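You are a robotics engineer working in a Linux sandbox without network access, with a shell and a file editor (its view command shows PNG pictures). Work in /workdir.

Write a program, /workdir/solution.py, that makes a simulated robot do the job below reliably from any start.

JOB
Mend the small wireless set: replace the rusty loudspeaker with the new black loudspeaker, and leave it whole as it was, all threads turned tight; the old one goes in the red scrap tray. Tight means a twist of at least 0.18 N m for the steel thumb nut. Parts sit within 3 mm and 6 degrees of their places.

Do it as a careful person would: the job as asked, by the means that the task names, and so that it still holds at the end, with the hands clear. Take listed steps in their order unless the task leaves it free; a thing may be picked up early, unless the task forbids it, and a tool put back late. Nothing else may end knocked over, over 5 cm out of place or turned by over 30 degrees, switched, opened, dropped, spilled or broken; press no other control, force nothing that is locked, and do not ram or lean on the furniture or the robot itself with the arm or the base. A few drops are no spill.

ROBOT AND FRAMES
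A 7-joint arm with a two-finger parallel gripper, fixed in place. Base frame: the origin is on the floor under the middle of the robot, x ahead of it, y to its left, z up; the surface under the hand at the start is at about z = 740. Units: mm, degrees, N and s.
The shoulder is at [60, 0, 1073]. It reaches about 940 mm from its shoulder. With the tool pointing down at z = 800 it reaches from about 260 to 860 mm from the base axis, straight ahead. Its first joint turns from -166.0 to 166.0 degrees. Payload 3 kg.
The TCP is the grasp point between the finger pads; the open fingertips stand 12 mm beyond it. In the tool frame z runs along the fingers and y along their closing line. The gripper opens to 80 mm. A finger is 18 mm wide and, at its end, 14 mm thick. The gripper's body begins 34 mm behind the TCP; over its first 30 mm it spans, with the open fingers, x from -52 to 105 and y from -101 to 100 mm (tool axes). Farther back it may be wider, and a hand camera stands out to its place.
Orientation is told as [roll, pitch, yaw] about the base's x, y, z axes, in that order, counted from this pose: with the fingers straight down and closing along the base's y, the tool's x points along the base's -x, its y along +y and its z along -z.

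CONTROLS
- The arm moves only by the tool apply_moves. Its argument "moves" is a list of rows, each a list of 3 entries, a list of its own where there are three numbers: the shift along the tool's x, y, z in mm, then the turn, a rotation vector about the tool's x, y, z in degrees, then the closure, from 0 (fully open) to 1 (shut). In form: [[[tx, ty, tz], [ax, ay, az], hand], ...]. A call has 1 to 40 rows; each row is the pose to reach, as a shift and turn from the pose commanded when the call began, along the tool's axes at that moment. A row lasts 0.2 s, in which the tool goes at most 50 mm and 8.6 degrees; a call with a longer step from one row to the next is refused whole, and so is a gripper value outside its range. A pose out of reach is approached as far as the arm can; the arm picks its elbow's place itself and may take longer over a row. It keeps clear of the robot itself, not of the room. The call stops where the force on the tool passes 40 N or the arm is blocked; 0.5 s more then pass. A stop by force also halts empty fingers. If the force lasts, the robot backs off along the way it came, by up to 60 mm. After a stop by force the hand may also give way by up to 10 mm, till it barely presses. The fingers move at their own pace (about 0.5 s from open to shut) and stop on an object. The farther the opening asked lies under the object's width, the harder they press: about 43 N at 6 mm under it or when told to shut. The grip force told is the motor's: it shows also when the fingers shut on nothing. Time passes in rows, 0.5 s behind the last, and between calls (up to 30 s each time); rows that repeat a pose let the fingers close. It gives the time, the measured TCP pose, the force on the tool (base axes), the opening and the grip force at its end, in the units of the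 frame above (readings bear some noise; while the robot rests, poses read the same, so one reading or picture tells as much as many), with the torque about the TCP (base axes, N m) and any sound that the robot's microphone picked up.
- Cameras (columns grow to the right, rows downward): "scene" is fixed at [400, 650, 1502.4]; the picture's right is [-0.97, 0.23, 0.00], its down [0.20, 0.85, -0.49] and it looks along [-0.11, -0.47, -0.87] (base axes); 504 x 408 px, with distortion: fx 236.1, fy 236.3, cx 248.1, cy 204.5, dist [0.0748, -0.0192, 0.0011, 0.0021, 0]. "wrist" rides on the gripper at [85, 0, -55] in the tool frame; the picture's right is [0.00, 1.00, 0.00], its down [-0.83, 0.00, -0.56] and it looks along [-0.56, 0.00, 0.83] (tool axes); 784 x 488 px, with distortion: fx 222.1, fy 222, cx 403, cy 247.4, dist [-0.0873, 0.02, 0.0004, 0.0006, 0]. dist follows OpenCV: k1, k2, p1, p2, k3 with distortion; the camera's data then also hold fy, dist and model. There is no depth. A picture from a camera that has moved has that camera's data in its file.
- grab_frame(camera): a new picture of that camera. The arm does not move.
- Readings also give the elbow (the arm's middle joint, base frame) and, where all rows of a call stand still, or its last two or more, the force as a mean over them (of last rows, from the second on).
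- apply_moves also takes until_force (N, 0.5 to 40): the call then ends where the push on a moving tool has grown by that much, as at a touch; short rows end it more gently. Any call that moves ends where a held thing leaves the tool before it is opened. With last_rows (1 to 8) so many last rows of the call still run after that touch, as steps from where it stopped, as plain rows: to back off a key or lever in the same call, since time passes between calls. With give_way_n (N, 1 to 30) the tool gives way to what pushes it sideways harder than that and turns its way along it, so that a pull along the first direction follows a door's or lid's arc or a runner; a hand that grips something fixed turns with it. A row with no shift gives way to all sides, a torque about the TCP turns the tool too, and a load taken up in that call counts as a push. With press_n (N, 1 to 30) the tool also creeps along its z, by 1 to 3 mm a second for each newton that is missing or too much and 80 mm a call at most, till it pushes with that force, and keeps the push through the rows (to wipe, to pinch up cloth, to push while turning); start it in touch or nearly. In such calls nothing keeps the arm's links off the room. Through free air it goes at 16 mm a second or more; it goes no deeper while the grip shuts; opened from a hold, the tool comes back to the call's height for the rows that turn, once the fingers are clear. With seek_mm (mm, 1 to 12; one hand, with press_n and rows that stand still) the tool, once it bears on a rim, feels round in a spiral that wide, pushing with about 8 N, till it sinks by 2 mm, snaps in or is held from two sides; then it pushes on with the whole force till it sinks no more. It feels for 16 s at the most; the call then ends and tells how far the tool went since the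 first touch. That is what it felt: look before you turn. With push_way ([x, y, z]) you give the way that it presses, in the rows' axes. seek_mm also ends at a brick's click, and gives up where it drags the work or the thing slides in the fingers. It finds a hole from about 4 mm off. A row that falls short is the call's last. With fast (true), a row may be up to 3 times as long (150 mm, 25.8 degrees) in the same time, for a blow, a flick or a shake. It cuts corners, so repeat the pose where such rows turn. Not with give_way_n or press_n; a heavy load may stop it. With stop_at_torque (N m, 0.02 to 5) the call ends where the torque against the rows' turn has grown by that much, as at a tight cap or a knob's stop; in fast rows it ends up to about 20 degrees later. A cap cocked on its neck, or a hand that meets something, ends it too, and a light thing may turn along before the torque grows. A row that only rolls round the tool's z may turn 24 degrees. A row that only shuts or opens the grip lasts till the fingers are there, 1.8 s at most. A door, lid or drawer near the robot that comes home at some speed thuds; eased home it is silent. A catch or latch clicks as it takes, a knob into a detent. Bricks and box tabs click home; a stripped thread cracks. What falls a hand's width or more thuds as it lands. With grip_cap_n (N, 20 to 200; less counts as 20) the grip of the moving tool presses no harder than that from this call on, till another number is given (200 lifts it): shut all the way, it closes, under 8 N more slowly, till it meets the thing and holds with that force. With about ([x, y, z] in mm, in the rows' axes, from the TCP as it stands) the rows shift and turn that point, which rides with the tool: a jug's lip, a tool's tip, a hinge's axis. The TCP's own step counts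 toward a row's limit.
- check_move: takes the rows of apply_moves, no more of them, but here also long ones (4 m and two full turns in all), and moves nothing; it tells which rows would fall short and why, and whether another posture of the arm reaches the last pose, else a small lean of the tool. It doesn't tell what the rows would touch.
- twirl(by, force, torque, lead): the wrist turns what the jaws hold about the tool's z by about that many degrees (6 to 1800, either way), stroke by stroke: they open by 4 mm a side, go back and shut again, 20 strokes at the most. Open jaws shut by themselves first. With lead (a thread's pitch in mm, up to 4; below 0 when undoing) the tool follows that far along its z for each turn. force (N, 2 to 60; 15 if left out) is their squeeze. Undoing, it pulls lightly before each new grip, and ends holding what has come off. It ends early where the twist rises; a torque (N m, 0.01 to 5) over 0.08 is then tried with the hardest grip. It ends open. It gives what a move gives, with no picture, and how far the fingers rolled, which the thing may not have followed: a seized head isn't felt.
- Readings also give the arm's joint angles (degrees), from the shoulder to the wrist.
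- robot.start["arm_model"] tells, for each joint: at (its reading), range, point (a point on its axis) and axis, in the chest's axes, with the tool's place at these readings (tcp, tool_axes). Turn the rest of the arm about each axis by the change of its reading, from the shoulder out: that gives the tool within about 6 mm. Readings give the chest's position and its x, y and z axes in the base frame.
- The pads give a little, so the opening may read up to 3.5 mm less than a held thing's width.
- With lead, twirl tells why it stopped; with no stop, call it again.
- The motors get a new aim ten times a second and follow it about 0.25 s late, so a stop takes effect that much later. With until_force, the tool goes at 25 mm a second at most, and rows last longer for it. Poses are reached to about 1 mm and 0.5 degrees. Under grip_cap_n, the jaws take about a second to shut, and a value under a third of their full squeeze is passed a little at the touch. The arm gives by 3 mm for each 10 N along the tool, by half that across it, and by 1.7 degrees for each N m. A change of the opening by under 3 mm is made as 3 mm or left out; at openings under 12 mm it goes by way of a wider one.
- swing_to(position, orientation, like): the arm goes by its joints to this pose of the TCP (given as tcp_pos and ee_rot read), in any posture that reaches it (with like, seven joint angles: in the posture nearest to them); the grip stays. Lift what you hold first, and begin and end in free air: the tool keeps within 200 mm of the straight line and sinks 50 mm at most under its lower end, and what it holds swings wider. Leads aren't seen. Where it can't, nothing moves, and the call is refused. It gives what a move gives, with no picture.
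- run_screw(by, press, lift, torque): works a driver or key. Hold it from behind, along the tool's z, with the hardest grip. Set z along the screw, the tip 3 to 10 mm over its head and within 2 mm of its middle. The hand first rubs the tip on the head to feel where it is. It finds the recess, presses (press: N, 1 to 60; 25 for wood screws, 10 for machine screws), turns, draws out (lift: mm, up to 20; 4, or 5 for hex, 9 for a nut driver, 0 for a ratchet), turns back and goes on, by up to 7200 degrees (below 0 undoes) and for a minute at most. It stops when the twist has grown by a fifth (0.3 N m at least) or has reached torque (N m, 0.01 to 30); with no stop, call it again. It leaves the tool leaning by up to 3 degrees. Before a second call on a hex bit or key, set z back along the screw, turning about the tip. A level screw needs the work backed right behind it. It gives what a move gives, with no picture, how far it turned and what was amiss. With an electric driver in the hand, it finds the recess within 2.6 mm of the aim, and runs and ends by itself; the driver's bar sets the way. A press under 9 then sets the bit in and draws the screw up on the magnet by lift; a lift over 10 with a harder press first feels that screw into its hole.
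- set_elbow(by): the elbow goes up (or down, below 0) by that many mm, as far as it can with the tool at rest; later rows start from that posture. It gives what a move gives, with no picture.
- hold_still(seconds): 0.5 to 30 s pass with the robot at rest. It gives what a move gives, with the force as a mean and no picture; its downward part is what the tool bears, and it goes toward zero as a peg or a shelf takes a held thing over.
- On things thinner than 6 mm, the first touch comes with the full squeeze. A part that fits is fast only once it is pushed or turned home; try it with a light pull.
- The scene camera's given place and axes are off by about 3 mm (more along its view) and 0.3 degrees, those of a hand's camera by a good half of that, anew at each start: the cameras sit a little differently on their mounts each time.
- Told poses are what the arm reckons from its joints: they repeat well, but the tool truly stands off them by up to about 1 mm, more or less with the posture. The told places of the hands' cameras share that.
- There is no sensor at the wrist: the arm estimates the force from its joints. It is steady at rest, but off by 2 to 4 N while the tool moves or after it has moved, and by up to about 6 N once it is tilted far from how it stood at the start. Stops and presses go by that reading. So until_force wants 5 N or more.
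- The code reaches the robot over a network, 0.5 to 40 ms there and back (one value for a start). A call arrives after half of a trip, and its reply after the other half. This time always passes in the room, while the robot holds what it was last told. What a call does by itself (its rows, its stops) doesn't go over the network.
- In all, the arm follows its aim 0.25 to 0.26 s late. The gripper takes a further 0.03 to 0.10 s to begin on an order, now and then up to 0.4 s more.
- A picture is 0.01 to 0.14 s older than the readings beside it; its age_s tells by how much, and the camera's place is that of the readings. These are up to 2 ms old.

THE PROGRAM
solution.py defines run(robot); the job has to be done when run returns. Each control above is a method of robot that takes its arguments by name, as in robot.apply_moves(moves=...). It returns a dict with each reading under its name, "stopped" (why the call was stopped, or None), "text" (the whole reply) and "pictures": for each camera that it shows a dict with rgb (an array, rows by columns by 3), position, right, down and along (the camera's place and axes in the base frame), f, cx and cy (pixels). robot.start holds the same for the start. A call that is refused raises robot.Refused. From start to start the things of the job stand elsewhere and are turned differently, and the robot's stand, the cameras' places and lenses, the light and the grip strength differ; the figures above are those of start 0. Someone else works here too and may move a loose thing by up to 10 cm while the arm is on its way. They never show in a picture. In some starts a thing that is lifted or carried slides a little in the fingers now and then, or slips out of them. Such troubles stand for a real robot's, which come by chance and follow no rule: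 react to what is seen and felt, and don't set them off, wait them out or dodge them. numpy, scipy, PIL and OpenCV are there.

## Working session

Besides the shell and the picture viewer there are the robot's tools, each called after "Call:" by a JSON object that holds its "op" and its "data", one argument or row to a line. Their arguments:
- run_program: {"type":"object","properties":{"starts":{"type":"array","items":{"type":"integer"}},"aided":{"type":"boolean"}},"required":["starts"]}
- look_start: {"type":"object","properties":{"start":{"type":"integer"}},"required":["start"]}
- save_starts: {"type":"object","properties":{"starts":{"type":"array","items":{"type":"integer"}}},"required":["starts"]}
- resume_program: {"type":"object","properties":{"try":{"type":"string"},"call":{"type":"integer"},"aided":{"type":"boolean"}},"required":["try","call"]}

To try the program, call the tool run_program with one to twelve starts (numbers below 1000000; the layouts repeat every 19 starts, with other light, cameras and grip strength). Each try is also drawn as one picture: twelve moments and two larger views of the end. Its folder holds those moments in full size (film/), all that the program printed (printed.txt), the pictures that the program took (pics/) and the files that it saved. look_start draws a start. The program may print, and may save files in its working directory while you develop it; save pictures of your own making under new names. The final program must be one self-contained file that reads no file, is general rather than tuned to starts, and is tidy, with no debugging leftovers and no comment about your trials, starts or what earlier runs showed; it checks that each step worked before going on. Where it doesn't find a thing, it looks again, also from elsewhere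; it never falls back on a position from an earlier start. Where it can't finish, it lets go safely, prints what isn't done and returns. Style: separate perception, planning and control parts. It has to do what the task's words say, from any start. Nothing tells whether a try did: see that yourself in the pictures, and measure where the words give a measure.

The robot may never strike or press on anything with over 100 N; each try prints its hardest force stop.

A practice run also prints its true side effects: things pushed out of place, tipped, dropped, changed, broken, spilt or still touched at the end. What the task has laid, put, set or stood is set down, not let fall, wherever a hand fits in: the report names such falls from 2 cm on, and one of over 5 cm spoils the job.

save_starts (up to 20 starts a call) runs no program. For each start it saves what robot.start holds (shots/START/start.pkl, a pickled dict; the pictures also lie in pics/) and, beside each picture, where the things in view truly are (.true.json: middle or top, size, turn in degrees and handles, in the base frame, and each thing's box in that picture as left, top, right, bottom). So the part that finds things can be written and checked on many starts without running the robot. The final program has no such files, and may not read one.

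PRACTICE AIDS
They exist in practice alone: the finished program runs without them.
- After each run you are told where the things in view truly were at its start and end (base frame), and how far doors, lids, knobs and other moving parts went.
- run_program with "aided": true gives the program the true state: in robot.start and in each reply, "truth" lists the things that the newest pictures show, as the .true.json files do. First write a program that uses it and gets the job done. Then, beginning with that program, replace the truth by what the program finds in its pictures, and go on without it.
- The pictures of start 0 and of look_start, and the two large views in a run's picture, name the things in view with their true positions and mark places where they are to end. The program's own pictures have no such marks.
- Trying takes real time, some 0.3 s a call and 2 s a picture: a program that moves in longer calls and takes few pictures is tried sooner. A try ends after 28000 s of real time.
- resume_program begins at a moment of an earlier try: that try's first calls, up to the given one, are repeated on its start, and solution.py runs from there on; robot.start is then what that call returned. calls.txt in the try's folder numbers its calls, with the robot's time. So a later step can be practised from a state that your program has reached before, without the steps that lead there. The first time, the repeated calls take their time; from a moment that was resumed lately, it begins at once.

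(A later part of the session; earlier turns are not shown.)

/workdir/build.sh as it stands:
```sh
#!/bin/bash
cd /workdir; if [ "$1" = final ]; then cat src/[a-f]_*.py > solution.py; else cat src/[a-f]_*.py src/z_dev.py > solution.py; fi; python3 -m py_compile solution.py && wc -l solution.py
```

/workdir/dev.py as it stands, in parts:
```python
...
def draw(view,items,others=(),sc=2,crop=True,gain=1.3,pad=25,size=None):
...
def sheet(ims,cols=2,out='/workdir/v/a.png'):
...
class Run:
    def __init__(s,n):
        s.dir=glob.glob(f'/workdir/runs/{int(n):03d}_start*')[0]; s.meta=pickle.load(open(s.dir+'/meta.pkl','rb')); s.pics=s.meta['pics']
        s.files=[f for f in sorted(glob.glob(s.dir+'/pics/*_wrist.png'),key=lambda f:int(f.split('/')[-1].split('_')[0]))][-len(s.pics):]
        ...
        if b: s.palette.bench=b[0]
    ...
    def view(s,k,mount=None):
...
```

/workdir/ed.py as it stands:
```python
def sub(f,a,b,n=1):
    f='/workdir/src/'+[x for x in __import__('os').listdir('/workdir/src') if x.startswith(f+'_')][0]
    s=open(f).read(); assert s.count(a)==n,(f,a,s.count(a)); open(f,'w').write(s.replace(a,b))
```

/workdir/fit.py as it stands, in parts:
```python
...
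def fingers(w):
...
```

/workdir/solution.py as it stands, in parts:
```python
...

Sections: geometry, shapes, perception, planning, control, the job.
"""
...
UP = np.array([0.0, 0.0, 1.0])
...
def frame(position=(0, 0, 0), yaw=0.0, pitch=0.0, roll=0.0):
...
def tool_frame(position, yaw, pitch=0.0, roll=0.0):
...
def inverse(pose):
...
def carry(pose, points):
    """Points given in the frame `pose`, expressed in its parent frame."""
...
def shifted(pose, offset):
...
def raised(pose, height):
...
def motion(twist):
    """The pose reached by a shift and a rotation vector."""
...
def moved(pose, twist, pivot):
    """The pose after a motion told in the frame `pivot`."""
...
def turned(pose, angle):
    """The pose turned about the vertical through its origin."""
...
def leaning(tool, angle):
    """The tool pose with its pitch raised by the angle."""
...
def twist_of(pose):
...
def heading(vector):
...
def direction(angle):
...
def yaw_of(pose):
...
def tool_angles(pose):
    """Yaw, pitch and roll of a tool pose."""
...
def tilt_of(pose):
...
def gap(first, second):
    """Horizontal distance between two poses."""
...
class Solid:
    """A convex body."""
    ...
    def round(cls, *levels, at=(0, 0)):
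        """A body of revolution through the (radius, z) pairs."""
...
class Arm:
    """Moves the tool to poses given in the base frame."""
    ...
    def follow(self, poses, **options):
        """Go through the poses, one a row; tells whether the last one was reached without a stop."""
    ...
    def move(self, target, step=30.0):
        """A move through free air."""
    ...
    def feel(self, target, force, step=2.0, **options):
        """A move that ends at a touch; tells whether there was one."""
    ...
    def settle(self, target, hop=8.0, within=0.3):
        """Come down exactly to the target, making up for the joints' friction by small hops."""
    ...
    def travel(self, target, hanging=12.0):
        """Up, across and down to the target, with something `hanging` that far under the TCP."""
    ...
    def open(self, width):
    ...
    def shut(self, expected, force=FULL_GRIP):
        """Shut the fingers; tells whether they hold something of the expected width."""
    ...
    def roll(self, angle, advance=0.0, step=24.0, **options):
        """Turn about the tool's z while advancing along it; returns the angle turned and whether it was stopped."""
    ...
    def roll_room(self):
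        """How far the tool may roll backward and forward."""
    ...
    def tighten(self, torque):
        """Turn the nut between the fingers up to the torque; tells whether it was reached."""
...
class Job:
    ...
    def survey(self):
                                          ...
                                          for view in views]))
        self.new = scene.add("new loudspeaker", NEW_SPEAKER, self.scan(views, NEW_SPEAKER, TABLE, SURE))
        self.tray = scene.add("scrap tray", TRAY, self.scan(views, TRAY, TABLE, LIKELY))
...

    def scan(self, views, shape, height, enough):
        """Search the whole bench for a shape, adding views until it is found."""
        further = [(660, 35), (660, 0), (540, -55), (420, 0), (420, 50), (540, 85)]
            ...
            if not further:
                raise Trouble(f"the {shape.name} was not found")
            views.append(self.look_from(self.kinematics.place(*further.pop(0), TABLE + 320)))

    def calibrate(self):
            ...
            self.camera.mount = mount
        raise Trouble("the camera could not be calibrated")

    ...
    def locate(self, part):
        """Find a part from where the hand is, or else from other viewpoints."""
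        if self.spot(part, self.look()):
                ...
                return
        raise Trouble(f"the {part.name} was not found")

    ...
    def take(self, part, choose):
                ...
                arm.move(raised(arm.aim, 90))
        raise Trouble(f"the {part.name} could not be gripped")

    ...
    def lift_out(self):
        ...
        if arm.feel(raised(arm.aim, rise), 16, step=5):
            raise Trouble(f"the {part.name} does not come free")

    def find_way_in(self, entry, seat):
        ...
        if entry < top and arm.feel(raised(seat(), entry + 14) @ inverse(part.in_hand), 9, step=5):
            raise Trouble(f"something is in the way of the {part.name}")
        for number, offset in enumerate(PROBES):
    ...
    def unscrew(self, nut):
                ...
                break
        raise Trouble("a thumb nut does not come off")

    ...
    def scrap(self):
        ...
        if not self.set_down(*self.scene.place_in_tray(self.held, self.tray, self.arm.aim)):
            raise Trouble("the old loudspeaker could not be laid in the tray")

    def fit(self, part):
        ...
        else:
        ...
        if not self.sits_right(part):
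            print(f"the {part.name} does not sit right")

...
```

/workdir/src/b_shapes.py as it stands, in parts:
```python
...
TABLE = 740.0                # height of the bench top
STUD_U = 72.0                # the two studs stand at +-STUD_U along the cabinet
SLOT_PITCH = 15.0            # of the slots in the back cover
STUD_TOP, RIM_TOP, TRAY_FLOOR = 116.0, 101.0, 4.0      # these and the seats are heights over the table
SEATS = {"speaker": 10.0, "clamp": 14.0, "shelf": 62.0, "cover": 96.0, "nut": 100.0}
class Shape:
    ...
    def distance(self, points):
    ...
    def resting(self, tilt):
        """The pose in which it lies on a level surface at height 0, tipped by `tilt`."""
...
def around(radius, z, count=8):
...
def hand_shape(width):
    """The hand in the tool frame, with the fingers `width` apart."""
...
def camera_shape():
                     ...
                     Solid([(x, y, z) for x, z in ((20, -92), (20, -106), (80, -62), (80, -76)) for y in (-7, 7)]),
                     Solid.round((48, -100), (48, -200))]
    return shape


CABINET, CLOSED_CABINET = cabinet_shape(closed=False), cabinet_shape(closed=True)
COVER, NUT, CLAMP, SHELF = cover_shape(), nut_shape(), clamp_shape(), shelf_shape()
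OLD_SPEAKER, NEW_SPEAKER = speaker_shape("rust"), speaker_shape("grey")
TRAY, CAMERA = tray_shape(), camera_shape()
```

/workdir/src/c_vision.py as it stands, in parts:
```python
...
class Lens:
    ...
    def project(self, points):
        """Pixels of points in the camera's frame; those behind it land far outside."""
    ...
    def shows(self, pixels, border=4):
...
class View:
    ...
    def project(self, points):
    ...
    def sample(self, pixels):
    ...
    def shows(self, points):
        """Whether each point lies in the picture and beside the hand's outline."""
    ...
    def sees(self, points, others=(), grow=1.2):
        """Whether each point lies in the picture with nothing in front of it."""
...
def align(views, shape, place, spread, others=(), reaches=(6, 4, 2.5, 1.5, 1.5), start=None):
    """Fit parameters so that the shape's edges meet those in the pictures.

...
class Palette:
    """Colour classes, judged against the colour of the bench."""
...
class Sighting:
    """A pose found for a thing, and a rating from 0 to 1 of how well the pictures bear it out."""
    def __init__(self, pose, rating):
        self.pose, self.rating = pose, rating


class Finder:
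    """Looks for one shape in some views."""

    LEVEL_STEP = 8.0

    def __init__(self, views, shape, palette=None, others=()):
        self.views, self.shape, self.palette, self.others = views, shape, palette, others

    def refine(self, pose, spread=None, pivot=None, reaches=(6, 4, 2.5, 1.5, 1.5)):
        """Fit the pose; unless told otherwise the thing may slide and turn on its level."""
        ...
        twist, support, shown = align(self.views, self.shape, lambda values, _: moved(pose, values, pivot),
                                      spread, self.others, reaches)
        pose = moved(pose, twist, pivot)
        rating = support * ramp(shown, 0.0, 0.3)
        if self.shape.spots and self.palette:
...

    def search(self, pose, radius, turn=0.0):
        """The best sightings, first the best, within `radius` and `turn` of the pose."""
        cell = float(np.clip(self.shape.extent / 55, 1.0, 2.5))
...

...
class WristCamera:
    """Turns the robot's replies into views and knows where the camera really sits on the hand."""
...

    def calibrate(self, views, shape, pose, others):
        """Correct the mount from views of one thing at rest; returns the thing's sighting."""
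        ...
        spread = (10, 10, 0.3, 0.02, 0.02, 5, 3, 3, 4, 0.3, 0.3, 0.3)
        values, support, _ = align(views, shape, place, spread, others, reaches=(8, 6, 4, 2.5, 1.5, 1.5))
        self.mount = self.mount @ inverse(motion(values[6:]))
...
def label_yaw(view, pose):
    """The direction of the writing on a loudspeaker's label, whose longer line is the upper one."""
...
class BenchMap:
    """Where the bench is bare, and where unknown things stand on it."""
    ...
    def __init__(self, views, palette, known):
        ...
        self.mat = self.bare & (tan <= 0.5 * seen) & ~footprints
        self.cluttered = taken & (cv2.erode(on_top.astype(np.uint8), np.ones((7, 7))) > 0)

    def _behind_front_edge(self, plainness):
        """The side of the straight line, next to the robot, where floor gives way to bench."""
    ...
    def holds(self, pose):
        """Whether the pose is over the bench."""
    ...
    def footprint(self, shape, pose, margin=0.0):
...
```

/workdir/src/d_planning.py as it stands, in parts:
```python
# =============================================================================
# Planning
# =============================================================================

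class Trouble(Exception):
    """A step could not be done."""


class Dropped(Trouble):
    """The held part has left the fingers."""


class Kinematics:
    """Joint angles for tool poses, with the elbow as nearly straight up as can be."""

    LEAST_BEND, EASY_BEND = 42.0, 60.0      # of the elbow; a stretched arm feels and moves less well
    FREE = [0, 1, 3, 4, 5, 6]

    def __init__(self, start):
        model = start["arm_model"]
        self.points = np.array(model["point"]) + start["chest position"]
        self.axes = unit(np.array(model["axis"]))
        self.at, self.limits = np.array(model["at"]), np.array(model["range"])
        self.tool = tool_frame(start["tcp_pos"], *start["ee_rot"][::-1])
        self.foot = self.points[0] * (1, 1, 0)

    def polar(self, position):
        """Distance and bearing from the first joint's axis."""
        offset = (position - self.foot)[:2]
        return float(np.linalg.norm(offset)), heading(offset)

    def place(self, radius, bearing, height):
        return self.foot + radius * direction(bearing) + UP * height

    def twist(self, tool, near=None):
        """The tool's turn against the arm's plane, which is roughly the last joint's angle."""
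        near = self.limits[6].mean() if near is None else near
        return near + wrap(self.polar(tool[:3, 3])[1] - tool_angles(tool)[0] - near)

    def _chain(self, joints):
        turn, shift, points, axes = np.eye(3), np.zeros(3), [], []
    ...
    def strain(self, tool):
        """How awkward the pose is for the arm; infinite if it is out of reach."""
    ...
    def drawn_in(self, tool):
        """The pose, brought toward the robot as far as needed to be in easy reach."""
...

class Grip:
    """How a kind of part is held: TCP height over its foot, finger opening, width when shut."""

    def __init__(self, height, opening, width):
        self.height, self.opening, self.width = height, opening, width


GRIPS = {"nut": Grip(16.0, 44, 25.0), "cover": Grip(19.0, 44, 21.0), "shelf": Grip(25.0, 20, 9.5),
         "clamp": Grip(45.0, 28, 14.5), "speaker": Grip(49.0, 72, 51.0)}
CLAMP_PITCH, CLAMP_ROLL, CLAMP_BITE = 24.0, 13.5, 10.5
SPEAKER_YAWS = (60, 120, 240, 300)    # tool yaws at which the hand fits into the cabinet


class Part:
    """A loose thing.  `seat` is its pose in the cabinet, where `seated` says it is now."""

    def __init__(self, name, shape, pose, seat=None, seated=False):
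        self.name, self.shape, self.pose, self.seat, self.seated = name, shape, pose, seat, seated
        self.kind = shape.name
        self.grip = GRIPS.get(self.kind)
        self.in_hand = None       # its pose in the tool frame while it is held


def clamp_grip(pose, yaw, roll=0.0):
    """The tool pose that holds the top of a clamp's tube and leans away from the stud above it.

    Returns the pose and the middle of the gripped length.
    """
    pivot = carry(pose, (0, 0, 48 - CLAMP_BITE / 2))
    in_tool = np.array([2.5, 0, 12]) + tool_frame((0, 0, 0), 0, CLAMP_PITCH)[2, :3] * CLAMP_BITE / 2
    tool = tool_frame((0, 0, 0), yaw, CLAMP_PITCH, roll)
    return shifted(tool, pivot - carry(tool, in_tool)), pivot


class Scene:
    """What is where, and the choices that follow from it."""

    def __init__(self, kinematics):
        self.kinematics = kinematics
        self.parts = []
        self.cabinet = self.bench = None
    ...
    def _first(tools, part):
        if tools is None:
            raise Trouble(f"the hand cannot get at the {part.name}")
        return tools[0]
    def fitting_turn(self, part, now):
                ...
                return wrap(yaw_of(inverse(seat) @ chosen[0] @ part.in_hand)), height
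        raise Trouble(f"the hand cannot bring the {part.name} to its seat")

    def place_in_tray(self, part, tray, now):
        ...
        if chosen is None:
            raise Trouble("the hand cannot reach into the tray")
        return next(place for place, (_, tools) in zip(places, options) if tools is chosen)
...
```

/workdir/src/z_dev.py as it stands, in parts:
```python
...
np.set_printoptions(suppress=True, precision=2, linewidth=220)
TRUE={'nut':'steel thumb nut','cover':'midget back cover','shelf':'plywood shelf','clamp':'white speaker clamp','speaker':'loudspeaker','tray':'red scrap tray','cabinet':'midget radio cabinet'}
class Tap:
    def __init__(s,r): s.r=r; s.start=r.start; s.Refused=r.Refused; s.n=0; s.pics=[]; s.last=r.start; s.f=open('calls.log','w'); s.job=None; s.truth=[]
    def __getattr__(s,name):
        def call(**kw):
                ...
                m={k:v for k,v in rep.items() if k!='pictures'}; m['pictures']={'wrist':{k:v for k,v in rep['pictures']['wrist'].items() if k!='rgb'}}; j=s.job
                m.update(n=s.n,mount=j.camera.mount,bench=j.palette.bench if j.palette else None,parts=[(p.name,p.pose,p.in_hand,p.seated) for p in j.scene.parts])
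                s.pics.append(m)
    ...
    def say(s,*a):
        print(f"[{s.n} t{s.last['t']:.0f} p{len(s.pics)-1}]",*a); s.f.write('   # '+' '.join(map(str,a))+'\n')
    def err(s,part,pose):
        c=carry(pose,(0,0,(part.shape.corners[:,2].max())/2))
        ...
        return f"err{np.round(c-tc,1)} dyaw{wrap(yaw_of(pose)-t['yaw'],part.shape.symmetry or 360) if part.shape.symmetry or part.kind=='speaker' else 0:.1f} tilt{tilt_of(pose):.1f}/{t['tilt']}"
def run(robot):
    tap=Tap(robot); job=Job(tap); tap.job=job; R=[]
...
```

```bash
cd /workdir; tail -12 runs/021_start14/calls.log | cut -c1-210; grep -v "^ \|Trace" runs/021_start7/printed.txt | head -75 | cut -c1-150; sed -i 's/def __init__(s,n):/def __init__(s,n,st="*"):/; s/_start\*/_start{st}/' dev.py; cat > t1.py <<'E'
from dev import *
r=Run(21,7)
def parts(k,name): return [p for p in r.pics[k+1]['parts'] if p[0]==name]
ims=[draw(r.view(k),[(CABINET,parts(k,'cabinet')[0][1])],crop=False,sc=0.8) for k in (42,43,1,2)]
sheet(ims,2)
E
python3 t1.py
```

```text
69 apply 1 {} t121.8 [647.7, -141.6, 861.9] [-0.1, -0.3, 176.7] F[-0.4, -0.6, -3.1] T[0.2, 0.07, -0.01] w35.8 J[-57, 37, 45, 113, -36, 46, -167] 
70 apply 12 {} t124.8 [648.9, -143.2, 861.7] [0.0, 0.2, -108.1] F[1.7, -0.7, -0.7] T[0.15, 0.08, 0.0] w35.8 J[-7, 27, -6, 115, 5, 38, 91] 
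71 apply 1 {'grip_cap_n': 30} t125.9 [648.5, -143.1, 861.7] [0.0, 0.1, -108.1] F[1.2, -0.6, -0.5] T[0.13, 0.12, 0.02] w25.1 J[-7, 27, -6, 115, 5, 38, 91] 
72 apply 12 {} t128.9 [647.3, -141.7, 861.9] [-0.2, 0.2, 176.3] F[-5.3, 2.8, -0.8] T[0.24, 0.2, -0.01] w25.1 J[-56, 36, 44, 114, -36, 44, -167] 
73 apply 1 {'grip_cap_n': 200} t129.7 [647.3, -141.7, 861.8] [-0.2, 0.1, 176.2] F[-6.2, 2.5, -0.7] T[0.26, 0.21, 0.0] w24.9 J[-56, 36, 44, 114, -35, 45, -167] 
74 apply 7 {'until_force': 16} t131.6 [649.4, -143.0, 883.5] [-0.2, 0.3, 175.8] F[1.9, 0.4, -1.1] T[-0.07, 0.25, -0.11] w24.9 J[-57, 34, 46, 114, -33, 46, -168] 
75 grab_ 0 {} t131.6 [649.4, -143.0, 883.5] [-0.2, 0.3, 175.8] F[1.9, 0.4, -1.1] T[-0.07, 0.25, -0.11] w24.9 J[-57, 34, 46, 114, -33, 46, -168] 
   #  held thumb nut 0.79 1 [ 1.14 -0.55 15.45] w 24.9 err[-0.7 -0.7  0.5] dyaw0.0 tilt0.2/0
   # PARK 
76 apply 17 {} t133.3 [638.5, -201.3, 901.2] [-0.2, 0.3, 162.5] F[1.5, -1.3, -1.0] T[0.17, 0.29, -0.03] w0.0 J[-61, 32, 45, 112, -30, 48, -162] stopped in row 4: the held thing left the tool; the commanded pose
   # EXCEPTION
   # END cpu 14
[6 t6 p2]  scan cover 0.96/15 3 [777.22 293.05 836.  ] -61.7
[27 t33 p8]  calib 0.92 [ 0.23 -0.34  1.37  0.13 -0.04 -0.22] [776.81 294.25 835.87]
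[27 t33 p8]  scan speaker 0.92/15 3 [404.42 504.33 740.  ] 0.0
[27 t33 p8]  scan tray 0.74/15 3 [575.06 661.62 740.  ] -45.2
[27 t33 p8] REMOVE thumb nut
[27 t33 p8] TAKE thumb nut
[31 t51 p9]   cab True 0.93/10 [776.5 295. ] -61.54 err[-0.7  0.7  0. ] dyaw0.5 tilt0.0/0
[31 t51 p9]  spot thumb nut True 0.78/1 [742.52 357.82 840.  ] err[-0.5 -0.2 -0.5] dyaw0.0 tilt0.0/0
[33 t52 p10]   cab True 0.96/10 [776.24 294.86] -61.47 err[-0.9  0.6  0. ] dyaw0.5 tilt0.0/0
[33 t52 p10]  spot thumb nut True 0.85/1 [742.45 357.72 840.  ] err[-0.5 -0.3 -0.5] dyaw0.0 tilt0.0/0
[59 t104 p11]  rise 4.56 expected 4.75 0.77/4
[73 t131 p12]  held thumb nut 0.68 10 [-0.89 -0.09 15.97] w 25.0 err[-0.3 -0.5 -0.1] dyaw0.0 tilt0.1/0
[73 t131 p12] PARK 
[75 t136 p13]  held thumb nut 0.76 1 [-0.61 -0.14 15.87] w 25.0 err[-0.5 -0.2 -0.1] dyaw0.0 tilt0.4/0
[79 t143 p13]  set_down True [660.  60. 740.]
[80 t143 p14]  spot thumb nut True 0.79/5 [660.73  59.5  740.  ] err[-0.3 -0.5  0.5] dyaw0.0 tilt0.0/0
[80 t143 p14] REMOVE thumb nut
[80 t143 p14] TAKE thumb nut
[83 t151 p15]   cab True 0.92/10 [776.87 295.4 ] -61.67 err[-0.3  1.1  0. ] dyaw0.3 tilt0.0/0
[83 t151 p15]  spot thumb nut True 0.81/1 [811.22 231.39 840.  ] err[ 0.2 -0.6 -0.5] dyaw0.0 tilt0.0/0
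[85 t152 p16]   cab True 0.92/10 [776.75 295.74] -62.02 err[-0.4  1.5  0. ] dyaw-0.0 tilt0.0/0
[85 t152 p16]  spot thumb nut True 0.88/1 [811.21 231.31 840.  ] err[ 0.2 -0.7 -0.5] dyaw0.0 tilt0.0/0
[111 t205 p17]  rise 4.63 expected 4.78 0.79/4
[125 t231 p18]  held thumb nut 0.72 1 [-1.48 -0.14 15.66] w 24.5 err[-0.7 -0.3 -0.6] dyaw0.0 tilt0.1/0
[125 t231 p18] PARK 
[127 t235 p19]  held thumb nut 0.82 1 [-1.27 -0.15 15.65] w 24.5 err[-0.2 -0.4  0.4] dyaw0.0 tilt0.4/0
[131 t242 p19]  set_down True [600. 150. 740.]
[132 t242 p20]  spot thumb nut True 0.83/5 [601.02 150.78 740.  ] err[ 0.  -0.2  0.5] dyaw0.0 tilt0.0/0
[132 t242 p20] REMOVE back cover
[132 t242 p20] TAKE back cover
[135 t247 p21]   cab True 0.92/10 [777.35 294.02] -61.44 err[ 0.2 -0.4  0. ] dyaw-0.4 tilt0.0/0
[135 t247 p21]  spot back cover True 0.92/1 [777.5  294.35 836.  ] err[-0.5 -0.7 -0.5] dyaw0.5 tilt0.0/0
[137 t249 p22]   cab True 0.92/10 [777.53 293.97] -61.41 err[ 0.4 -0.4  0. ] dyaw-0.4 tilt0.0/0
[137 t249 p22]  spot back cover True 0.92/1 [777.74 294.54 836.  ] err[-0.3 -0.5 -0.5] dyaw0.5 tilt0.0/0
[142 t256 p23]  held back cover 0.96 1 [ 0.26 -0.09 18.63] w 21.0 err[-0.4 -0.9  0.1] dyaw0.5 tilt0.1/0
[142 t256 p23] PARK 
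[144 t263 p24]  held back cover 0.96 1 [ 0.25 -0.08 18.62] w 21.0 err[ 0.6 -0.8  0.5] dyaw-0.4 tilt0.1/0
[148 t270 p24]  set_down True [100. 620. 740.]
[149 t270 p25]  spot back cover True 0.93/5 [100.93 621.25 740.  ] err[ 0.9 -1.8  0.5] dyaw-0.4 tilt0.0/0
[153 t275 p26]   cab True 0.79/5 [777.34 294.37] -61.4 err[ 0.2 -0.   0. ] dyaw-0.4 tilt0.0/0
[153 t275 p26] REMOVE shelf
[153 t275 p26] TAKE shelf
[156 t279 p27]   cab True 0.82/5 [777.22 294.26] -61.43 err[ 0.1 -0.1  0. ] dyaw-0.4 tilt0.0/0
[156 t279 p27]  spot shelf True 0.88/1 [777.37 294.23 802.  ] err[-0.1 -1.  -0.1] dyaw-0.4 tilt1.8/2
[158 t280 p28]   cab False 0.48/10 [777.22 294.26] -61.43 err[ 0.1 -0.1  0. ] dyaw-0.4 tilt0.0/0
[158 t280 p28]  spot shelf False  [777.37 294.23 802.  ] err[-0.1 -1.  -0.1] dyaw-0.4 tilt1.8/2
[162 t286 p29]   cab True 0.81/5 [777.19 294.35] -61.52 err[ 0.1 -0.   0. ] dyaw-0.5 tilt0.0/0
[162 t286 p29]  spot shelf True 0.78/1 [777.19 294.28 802.  ] err[-0.4 -1.1 -0.1] dyaw-0.5 tilt2.4/2
[165 t291 p30]   cab True 0.80/5 [777.33 293.76] -61.44 err[ 0.2 -0.6  0. ] dyaw-0.4 tilt0.0/0
[165 t291 p30]  spot shelf True 0.88/1 [777.46 293.68 802.  ] err[ 0.  -1.6 -0.1] dyaw-0.4 tilt1.7/2
[167 t292 p31]   cab False 0.59/10 [777.33 293.76] -61.44 err[ 0.2 -0.6  0. ] dyaw-0.4 tilt0.0/0
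[167 t292 p31]  spot shelf False  [777.46 293.68 802.  ] err[ 0.  -1.6 -0.1] dyaw-0.4 tilt1.7/2
[171 t298 p32]   cab True 0.79/5 [777.59 294.42] -61.56 err[0.5 0.  0. ] dyaw-0.6 tilt0.0/0
[171 t298 p32]  spot shelf True 0.79/1 [777.54 294.39 802.  ] err[-0.1 -1.  -0.1] dyaw-0.5 tilt2.3/2
[174 t302 p33]   cab True 0.84/5 [777.51 294.01] -61.44 err[ 0.4 -0.4  0. ] dyaw-0.4 tilt0.0/0
[174 t302 p33]  spot shelf True 0.86/1 [777.65 294.06 802.  ] err[ 0.2 -1.3 -0.1] dyaw-0.4 tilt1.8/2
[176 t304 p34]   cab False 0.57/10 [777.51 294.01] -61.44 err[ 0.4 -0.4  0. ] dyaw-0.4 tilt0.0/0
[176 t304 p34]  spot shelf False  [777.65 294.06 802.  ] err[ 0.2 -1.3 -0.1] dyaw-0.4 tilt1.8/2
[180 t310 p35]   cab True 0.81/5 [777.18 294.29] -61.54 err[ 0.1 -0.1  0. ] dyaw-0.5 tilt0.0/0
[180 t310 p35]  spot shelf True 0.77/1 [777.19 294.15 802.  ] err[-0.4 -1.2 -0.1] dyaw-0.5 tilt2.3/2
[183 t314 p36]   cab True 0.82/5 [777.5  294.05] -61.45 err[ 0.4 -0.3  0. ] dyaw-0.4 tilt0.0/0
[183 t314 p36]  spot shelf True 0.87/1 [777.65 294.06 802.  ] err[ 0.2 -1.2 -0.1] dyaw-0.4 tilt1.7/2
[185 t316 p37]   cab False 0.53/10 [777.5  294.05] -61.45 err[ 0.4 -0.3  0. ] dyaw-0.4 tilt0.0/0
[185 t316 p37]  spot shelf False  [777.65 294.06 802.  ] err[ 0.2 -1.2 -0.1] dyaw-0.4 tilt1.7/2
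[189 t322 p38]   cab True 0.80/5 [777.1  294.41] -61.56 err[-0.  0.  0.] dyaw-0.6 tilt0.0/0
[189 t322 p38]  spot shelf True 0.77/1 [777.07 294.31 802.  ] err[-0.5 -1.  -0.1] dyaw-0.5 tilt2.3/2
[192 t326 p39]   cab True 0.80/5 [777.24 294.26] -61.41 err[ 0.1 -0.1  0. ] dyaw-0.4 tilt0.0/0
[192 t326 p39]  spot shelf True 0.89/1 [777.33 294.23 802.  ] err[-0.1 -1.  -0.1] dyaw-0.4 tilt1.7/2
[194 t328 p40]   cab False 0.56/10 [777.24 294.26] -61.41 err[ 0.1 -0.1  0. ] dyaw-0.4 tilt0.0/0
[194 t328 p40]  spot shelf False  [777.33 294.23 802.  ] err[-0.1 -1.  -0.1] dyaw-0.4 tilt1.7/2
[198 t334 p41]   cab True 0.75/10 [777.03 294.22] -61.53 err[-0.1 -0.2  0. ] dyaw-0.5 tilt0.0/0
[198 t334 p41]  spot shelf True 0.81/1 [776.96 294.23 802.  ] err[-0.6 -1.1 -0.1] dyaw-0.5 tilt2.2/2
[201 t338 p42]   cab True 0.84/5 [777.59 293.76] -61.48 err[ 0.5 -0.6  0. ] dyaw-0.5 tilt0.0/0
[201 t338 p42]  spot shelf True 0.86/1 [777.78 293.84 802.  ] err[ 0.4 -1.5 -0.1] dyaw-0.4 tilt1.8/2
[203 t340 p43]   cab False 0.59/10 [777.59 293.76] -61.48 err[ 0.5 -0.6  0. ] dyaw-0.5 tilt0.0/0Traceback (most recent call last):
  File "/workdir/t1.py", line 4, in <module>
    ims=[draw(r.view(k),[(CABINET,parts(k,'cabinet')[0][1])],crop=False,sc=0.8) for k in (42,43,1,2)]
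                                  ~~~~~~~~~~~~~~~~~~^^^
IndexError: list index out of range
```

View /workdir/v/a.png

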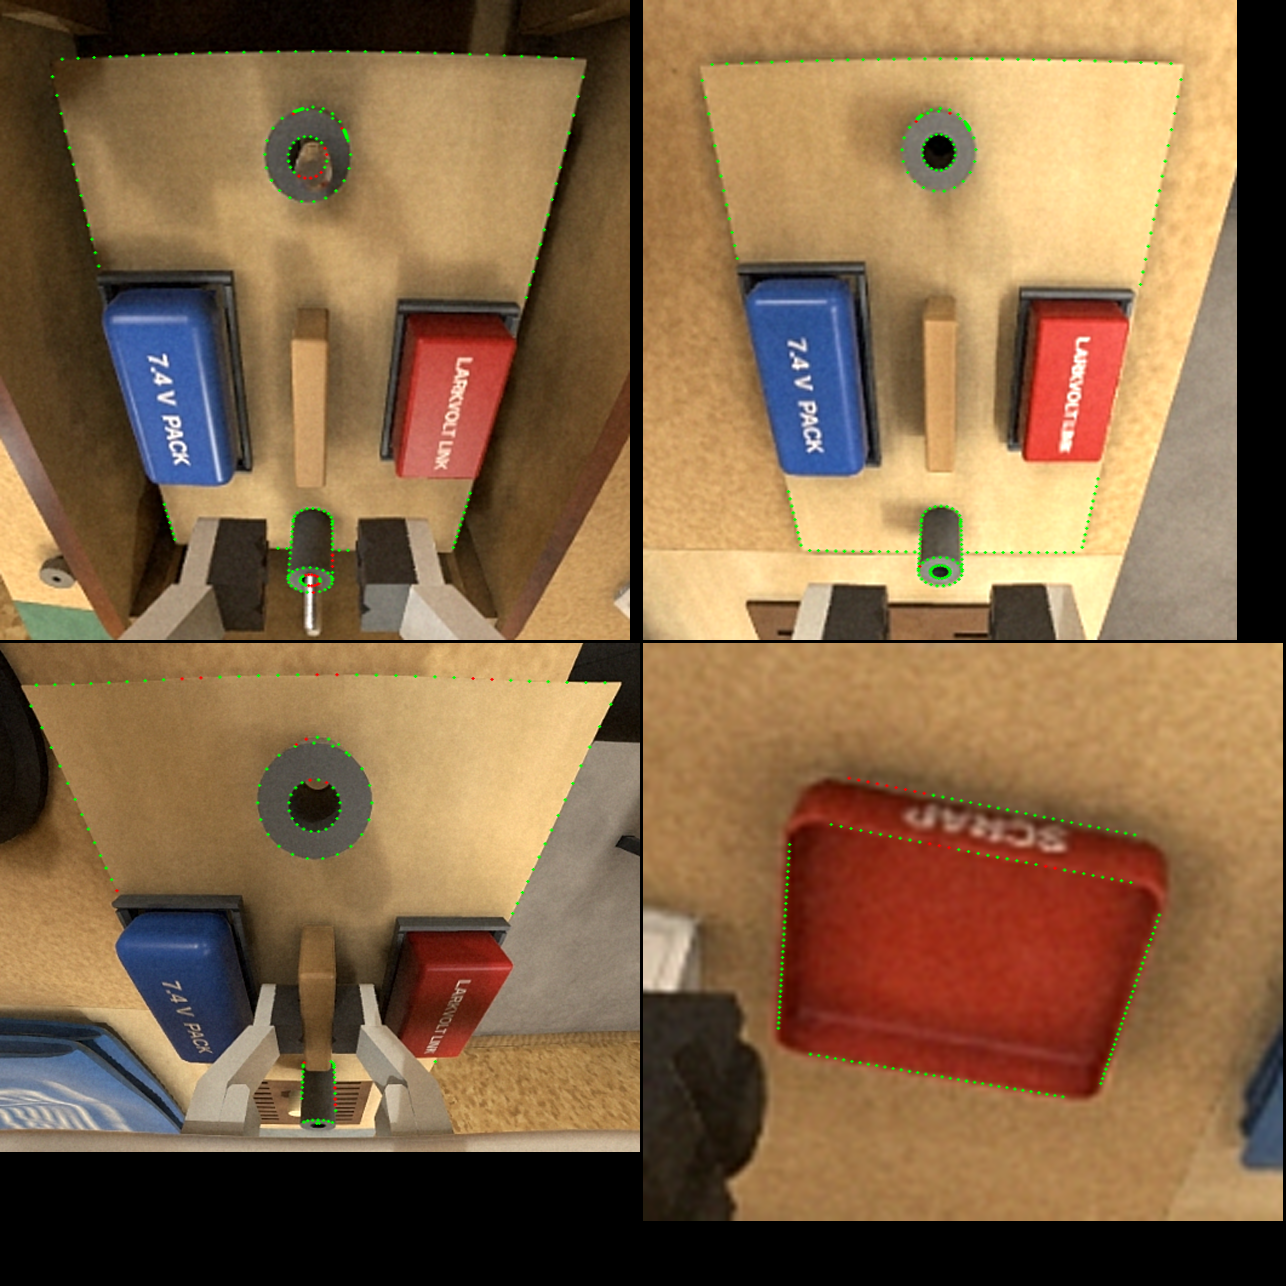

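```bash
cd /workdir; sed -i "s/for k in (42,43,1,2)\]/for k in (42,43,28,26)]+[r.view(k).image[...,::-1].astype(np.uint8)[::1,::1] for k in ()]/" t1.py; python3 t1.py; cp runs/021_start7/bench.png v/b.png; python3 -c "
import cv2,numpy as np
a=cv2.imread('v/a.png'); f=cv2.imread('runs/021_start7/film.png')[600:]; b=cv2.imread('v/b.png'); f=np.hstack([f[:,:640],b,np.zeros((400,a.shape[1]-1040,3),np.uint8)]); cv2.imwrite('v/a.png',np.vstack([a,f]))"
```

```text
(no output)
```

View /workdir/v/a.png

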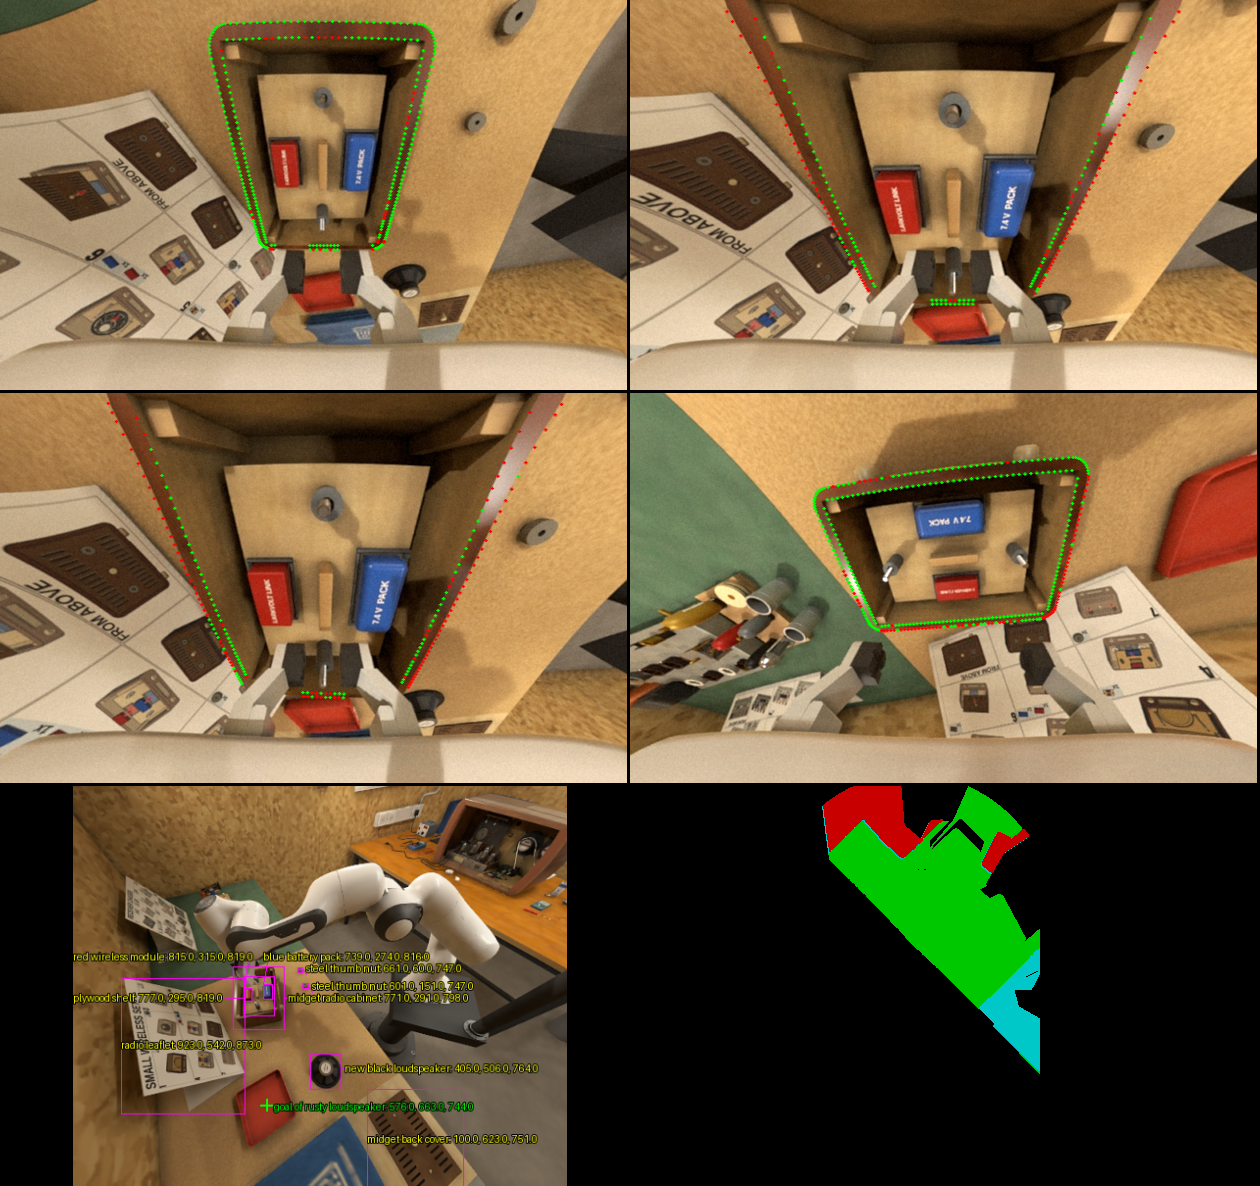

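```bash
cd /workdir; cp -r src old/src_021; python3 - <<'E'
from ed import sub
# ---------- shapes: world model goes with them
sub('b','''                     Solid.round((48, -100), (48, -200))]''','''                     Solid.round((48, -100), (50, -150)),
                     Solid.round((50, -150), (80, -180), (80, -280))]''')
open('src/b_shapes.py','a').write('''# =============================================================================
# The scene: what is where
# =============================================================================

class Trouble(Exception):
    """A step has not worked."""


class Dropped(Trouble):
    """The held part has left the fingers."""


class Part:
    """A loose thing.  `seat` is its proper pose in the cabinet's frame."""

    def __init__(self, name, shape, pose, seat=None):
        self.name, self.shape, self.pose, self.seat = name, shape, pose, seat
        self.kind = shape.name
        self.seated = seat is not None
        self.astray = False       # it was let go or has fallen, and may lie in any way
        self.in_hand = None       # its pose in the tool frame while it is held

    @property
    def toppled(self):
        return len(self.shape.tilts) > 1 and tilt_of(self.pose) > 20


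class Scene:
    def __init__(self):
        self.parts = []
        self.cabinet = self.cover = self.tray = self.bench = None

    @property
    def held(self):
        return next((part for part in self.parts if part.in_hand is not None), None)

    def add(self, name, shape, pose):
        self.parts.append(Part(name, shape, pose))
        return self.parts[-1]

    def add_seated(self, name, shape, along=0.0):
        seat = frame((along, 0, SEATS[shape.name]))
        self.parts.append(Part(name, shape, self.cabinet.pose @ seat, seat))
        return self.parts[-1]

    def seat_of(self, part):
        return self.cabinet.pose @ part.seat

    def place_cabinet(self, pose):
        """Set the cabinet's pose; what sits in it goes along."""
        self.cabinet.pose = frame((*pose[:2, 3], TABLE), yaw_of(pose))
        for part in self.parts:
            if part.seated:
                part.pose = self.seat_of(part)

    def over_cabinet(self, pose):
        return bool(np.all(np.abs(carry(inverse(self.cabinet.pose), pose[:3, 3])[:2]) < (124, 89)))

    def in_tray(self, speaker):
        offset = carry(inverse(self.tray.pose), speaker.pose[:3, 3])
        return np.abs(offset[:2]).max() < 19 and offset[2] < TRAY_FLOOR + 5 and tilt_of(speaker.pose) < 6

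    def things(self, *skipped):
        """(shape, pose) of all that lies about."""
        return [(part.shape, part.pose) for part in self.parts if part not in skipped and part.in_hand is None]


''')
sub('a','Sections: geometry, shapes, perception, planning, control, the job.','Sections: geometry, shapes, the scene, perception, planning, control, the job.')

# ---------- vision
sub('c','''    LEVEL_STEP = 8.0
''','''    LEVEL_STEP = 8.0
    ARM_ERROR = np.array([0, 0, 0.4, 0.08, 0.08, 0])      # by how much the arm may misjudge height and tilt
''')
sub('c','''                                      spread, self.others, reaches)
        pose = moved(pose, twist, pivot)
''','''                                      np.maximum(spread, self.ARM_ERROR), self.others, reaches)
        pose = moved(pose, twist * (np.asarray(spread) > 0), pivot)
''')
sub('c','''    def search(self, pose, radius, turn=0.0):
        """The best sightings, first the best, within `radius` and `turn` of the pose."""''','''    def askew(self, pose):
        """Fit the pose of a thing that need not lie level."""
        spread = (10, 10, 10, 8, 8, 10 if self.shape.symmetry else 0)
        return self.refine(pose, spread, reaches=(12, 9, 6, 4, 2.5, 1.5, 1.5))

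    def search(self, pose, radius, turn=0.0):
        """The best sightings, first the best, within `radius` and `turn` of the pose."""''')
sub('c','''        self.pose, self.rating = pose, rating

''','''        self.pose, self.rating = pose, rating


def best_of(sightings):
    return max(sightings, key=lambda sighting: sighting.rating, default=Sighting(None, 0.0))

''')
sub('c','''        self.cluttered = taken & (cv2.erode(on_top.astype(np.uint8), np.ones((7, 7))) > 0)
''','''        cluttered = taken & (cv2.erode(on_top.astype(np.uint8), np.ones((7, 7))) > 0)
        self.clutter = np.vstack([self.points[cluttered][::2] + UP * height for height in (15, 45, 75, 105)])
''')
open('src/c_vision.py','a').write('''class Tracker:
    """Brings the scene up to date from views."""

    SURE, LIKELY = 0.62, 0.45       # ratings at which a sighting is taken at once, or for want of a better one

    def __init__(self, scene):
        self.scene = scene
        self.palette = None

    def finder(self, views, part):
        scene = self.scene
        held = scene.held
        if held not in (None, part):
            for view in views:
                view.blockers[1:] = [(held.shape, view.tool @ held.in_hand)]
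        if part is scene.cabinet:
            return Finder(views, CLOSED_CABINET if scene.cover.seated else CABINET)
        return Finder(views, part.shape, self.palette, scene.things(part))

    def learn_colours(self, views):
        """Take the bench's colour from round the cabinet."""
        scene = self.scene
        border = carry(scene.cabinet.pose, [point for radius in (170, 190, 210) for point in around(radius, 0, 60)])
        self.palette = Palette(np.vstack([view.sample(view.project(border)[None])[0][view.sees(border, scene.things())]
                                          for view in views]))

    def spot_cabinet(self, view):
        """Update the cabinet's pose, if it shows; while the cover is on, its slots lead the search."""
        scene = self.scene
        known, rim = scene.cabinet.pose, self.finder([view], scene.cabinet)

        def search(radius, turn):
            if not scene.cover.seated:
                return rim.search(known, radius, turn)
            covers = self.finder([view], scene.cover).search(scene.seat_of(scene.cover), radius, turn)
            rims = [rim.refine(cover.pose @ inverse(scene.cover.seat), (1, 1, 0, 0, 0, 0.5), reaches=(3, 2, 1.5))
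                    for cover in covers]
            return [Sighting(edge.pose, (cover.rating + edge.rating) / 2) for cover, edge in zip(covers, rims)]

        def merit(sighting):
            return sighting.rating - 0.08 * (gap(sighting.pose, known) > 4)

        best = max(search(25, 3), key=merit)
        if merit(best) < 0.72:
            best = max([best] + search(140, 45), key=merit)
        if merit(best) >= self.SURE:
            scene.place_cabinet(best.pose)
        return merit(best) >= self.SURE

    def follow_cabinet(self, view):
        """Follow the small shifts that the cabinet makes when it is worked on."""
        cabinet = self.scene.cabinet
        sighting = self.finder([view], cabinet).refine(cabinet.pose, (0.5, 0.5, 0, 0, 0, 0.2), reaches=(4, 2.5, 1.5))
        if sighting.rating >= self.LIKELY:
            self.scene.place_cabinet(sighting.pose)

    def on_seat(self, part, view):
        """Whether the part shows on its seat; a nut may stand anywhere on its thread."""
        seat, finder = self.scene.seat_of(part), self.finder([view], part)
        if part.kind == "nut":
            sighting = best_of(finder.refine(raised(seat, rise), (0.7, 0.7, 3, 0, 0, 0)) for rise in (0, 3, THREAD))
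        else:
            rock = 0 if part.kind == "clamp" else 1.5
            sighting = finder.refine(seat, (1.5, 1.5, 1.5, rock, rock, 1 if part.shape.symmetry else 0))
        offset = twist_of(inverse(seat) @ sighting.pose)
        headroom = THREAD if part.kind == "nut" else 0.0
        if (sighting.rating < (self.SURE if part.astray else self.LIKELY) or np.hypot(*offset[:2]) > 2.7
                or not -2.2 < offset[2] < headroom + 2.2 or np.linalg.norm(offset[3:]) > 3.5):
            return False
        part.pose, part.seated, part.astray = sighting.pose, True, False
        return True

    def spot(self, part, view, radius=130):
        """Update a part's pose, if it shows in the view."""
        if part.seated:
            cabinet_shows = self.spot_cabinet(view)
            found = self.on_seat(part, view) or cabinet_shows
        else:
            found = part.astray and self._may_be_seated(part) and self.on_seat(part, view)
            found = found or self._spot_loose(part, view, radius)
        if found and part.kind == "speaker":
            part.pose = self._by_label(part.pose, view)
        return found

    def _may_be_seated(self, part):
        return part.seat is not None and gap(part.pose, self.scene.seat_of(part)) < 200

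    def _spot_loose(self, part, view, radius):
        finder = self.finder([view], part)
        lying = part.shape.symmetry or part.toppled
        best = best_of(sighting for sighting in finder.search(part.pose, 20, 10 if lying else 0)
                       if self._plausible(part, sighting.pose))
        if part.astray or best.rating < self.SURE:
            best = best_of([best, *self._search_round(part, finder, radius)])
        if best.rating >= self.LIKELY:
            part.pose = best.pose
        return best.rating >= self.LIKELY

    def _search_round(self, part, finder, radius):
        """Sightings of a part in all the ways it can lie near where it was last known to be."""
        shape = part.shape
        floors = [0.0]
        if part.astray and gap(part.pose, self.scene.cabinet.pose) < radius + 150:
            floors += {"nut": [SEATS["nut"]], "clamp": [SEATS["speaker"]], "speaker": [SEATS["speaker"] + 3],
                       "shelf": [SEATS["shelf"] + 10, STUD_TOP], "cover": [RIM_TOP, STUD_TOP]}[part.kind]
        for floor in floors:
            for tilt in shape.tilts:
                guess = frame((*part.pose[:2, 3], TABLE + floor), yaw_of(part.pose)) @ shape.resting(tilt)
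                found = finder.search(guess, radius, 180 if tilt % 180 else shape.symmetry / 2)
                if part.astray and len(shape.tilts) == 1:
                    loose = best_of(finder.askew(sighting.pose) for sighting in found[:3])
                    found.append(Sighting(loose.pose, loose.rating - 0.08))
                yield from (sighting for sighting in found if self._plausible(part, sighting.pose))

    def _plausible(self, part, pose):
        """A part lies on the bench or the cabinet, and not inside something else."""
        scene = self.scene
        low = carry(pose, part.shape.corners)[:, 2].min() - TABLE
        if low < -4 or not scene.bench.holds(pose) or scene.over_cabinet(pose) != (low > 7):
            return False
        return not any(other.shape is part.shape and np.linalg.norm(pose[:3, 3] - other.pose[:3, 3]) < 18
                       for other in scene.parts if other is not part)

    @staticmethod
    def _by_label(pose, view):
        """A loudspeaker's pose, turned as its label says where that can be read."""
        label = carry(pose, around(15, 48))
        if np.linalg.norm(label[0] - view.eye) > 240 or not view.sees(label).all():
            return pose
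        return turned(pose, label_yaw(view, pose) - yaw_of(pose))

    def measure_held(self, view):
        """Update where the held part sits between the fingers."""
        part = self.scene.held
        finder = Finder([view], part.shape, self.palette, [(CABINET, self.scene.cabinet.pose)])
        pose = view.tool @ part.in_hand
        pads = frame(carry(view.tool, (0, 0, 6)), tool_angles(view.tool)[0])
        turn = {"cover": 8, "shelf": 0.5}.get(part.kind, 0)
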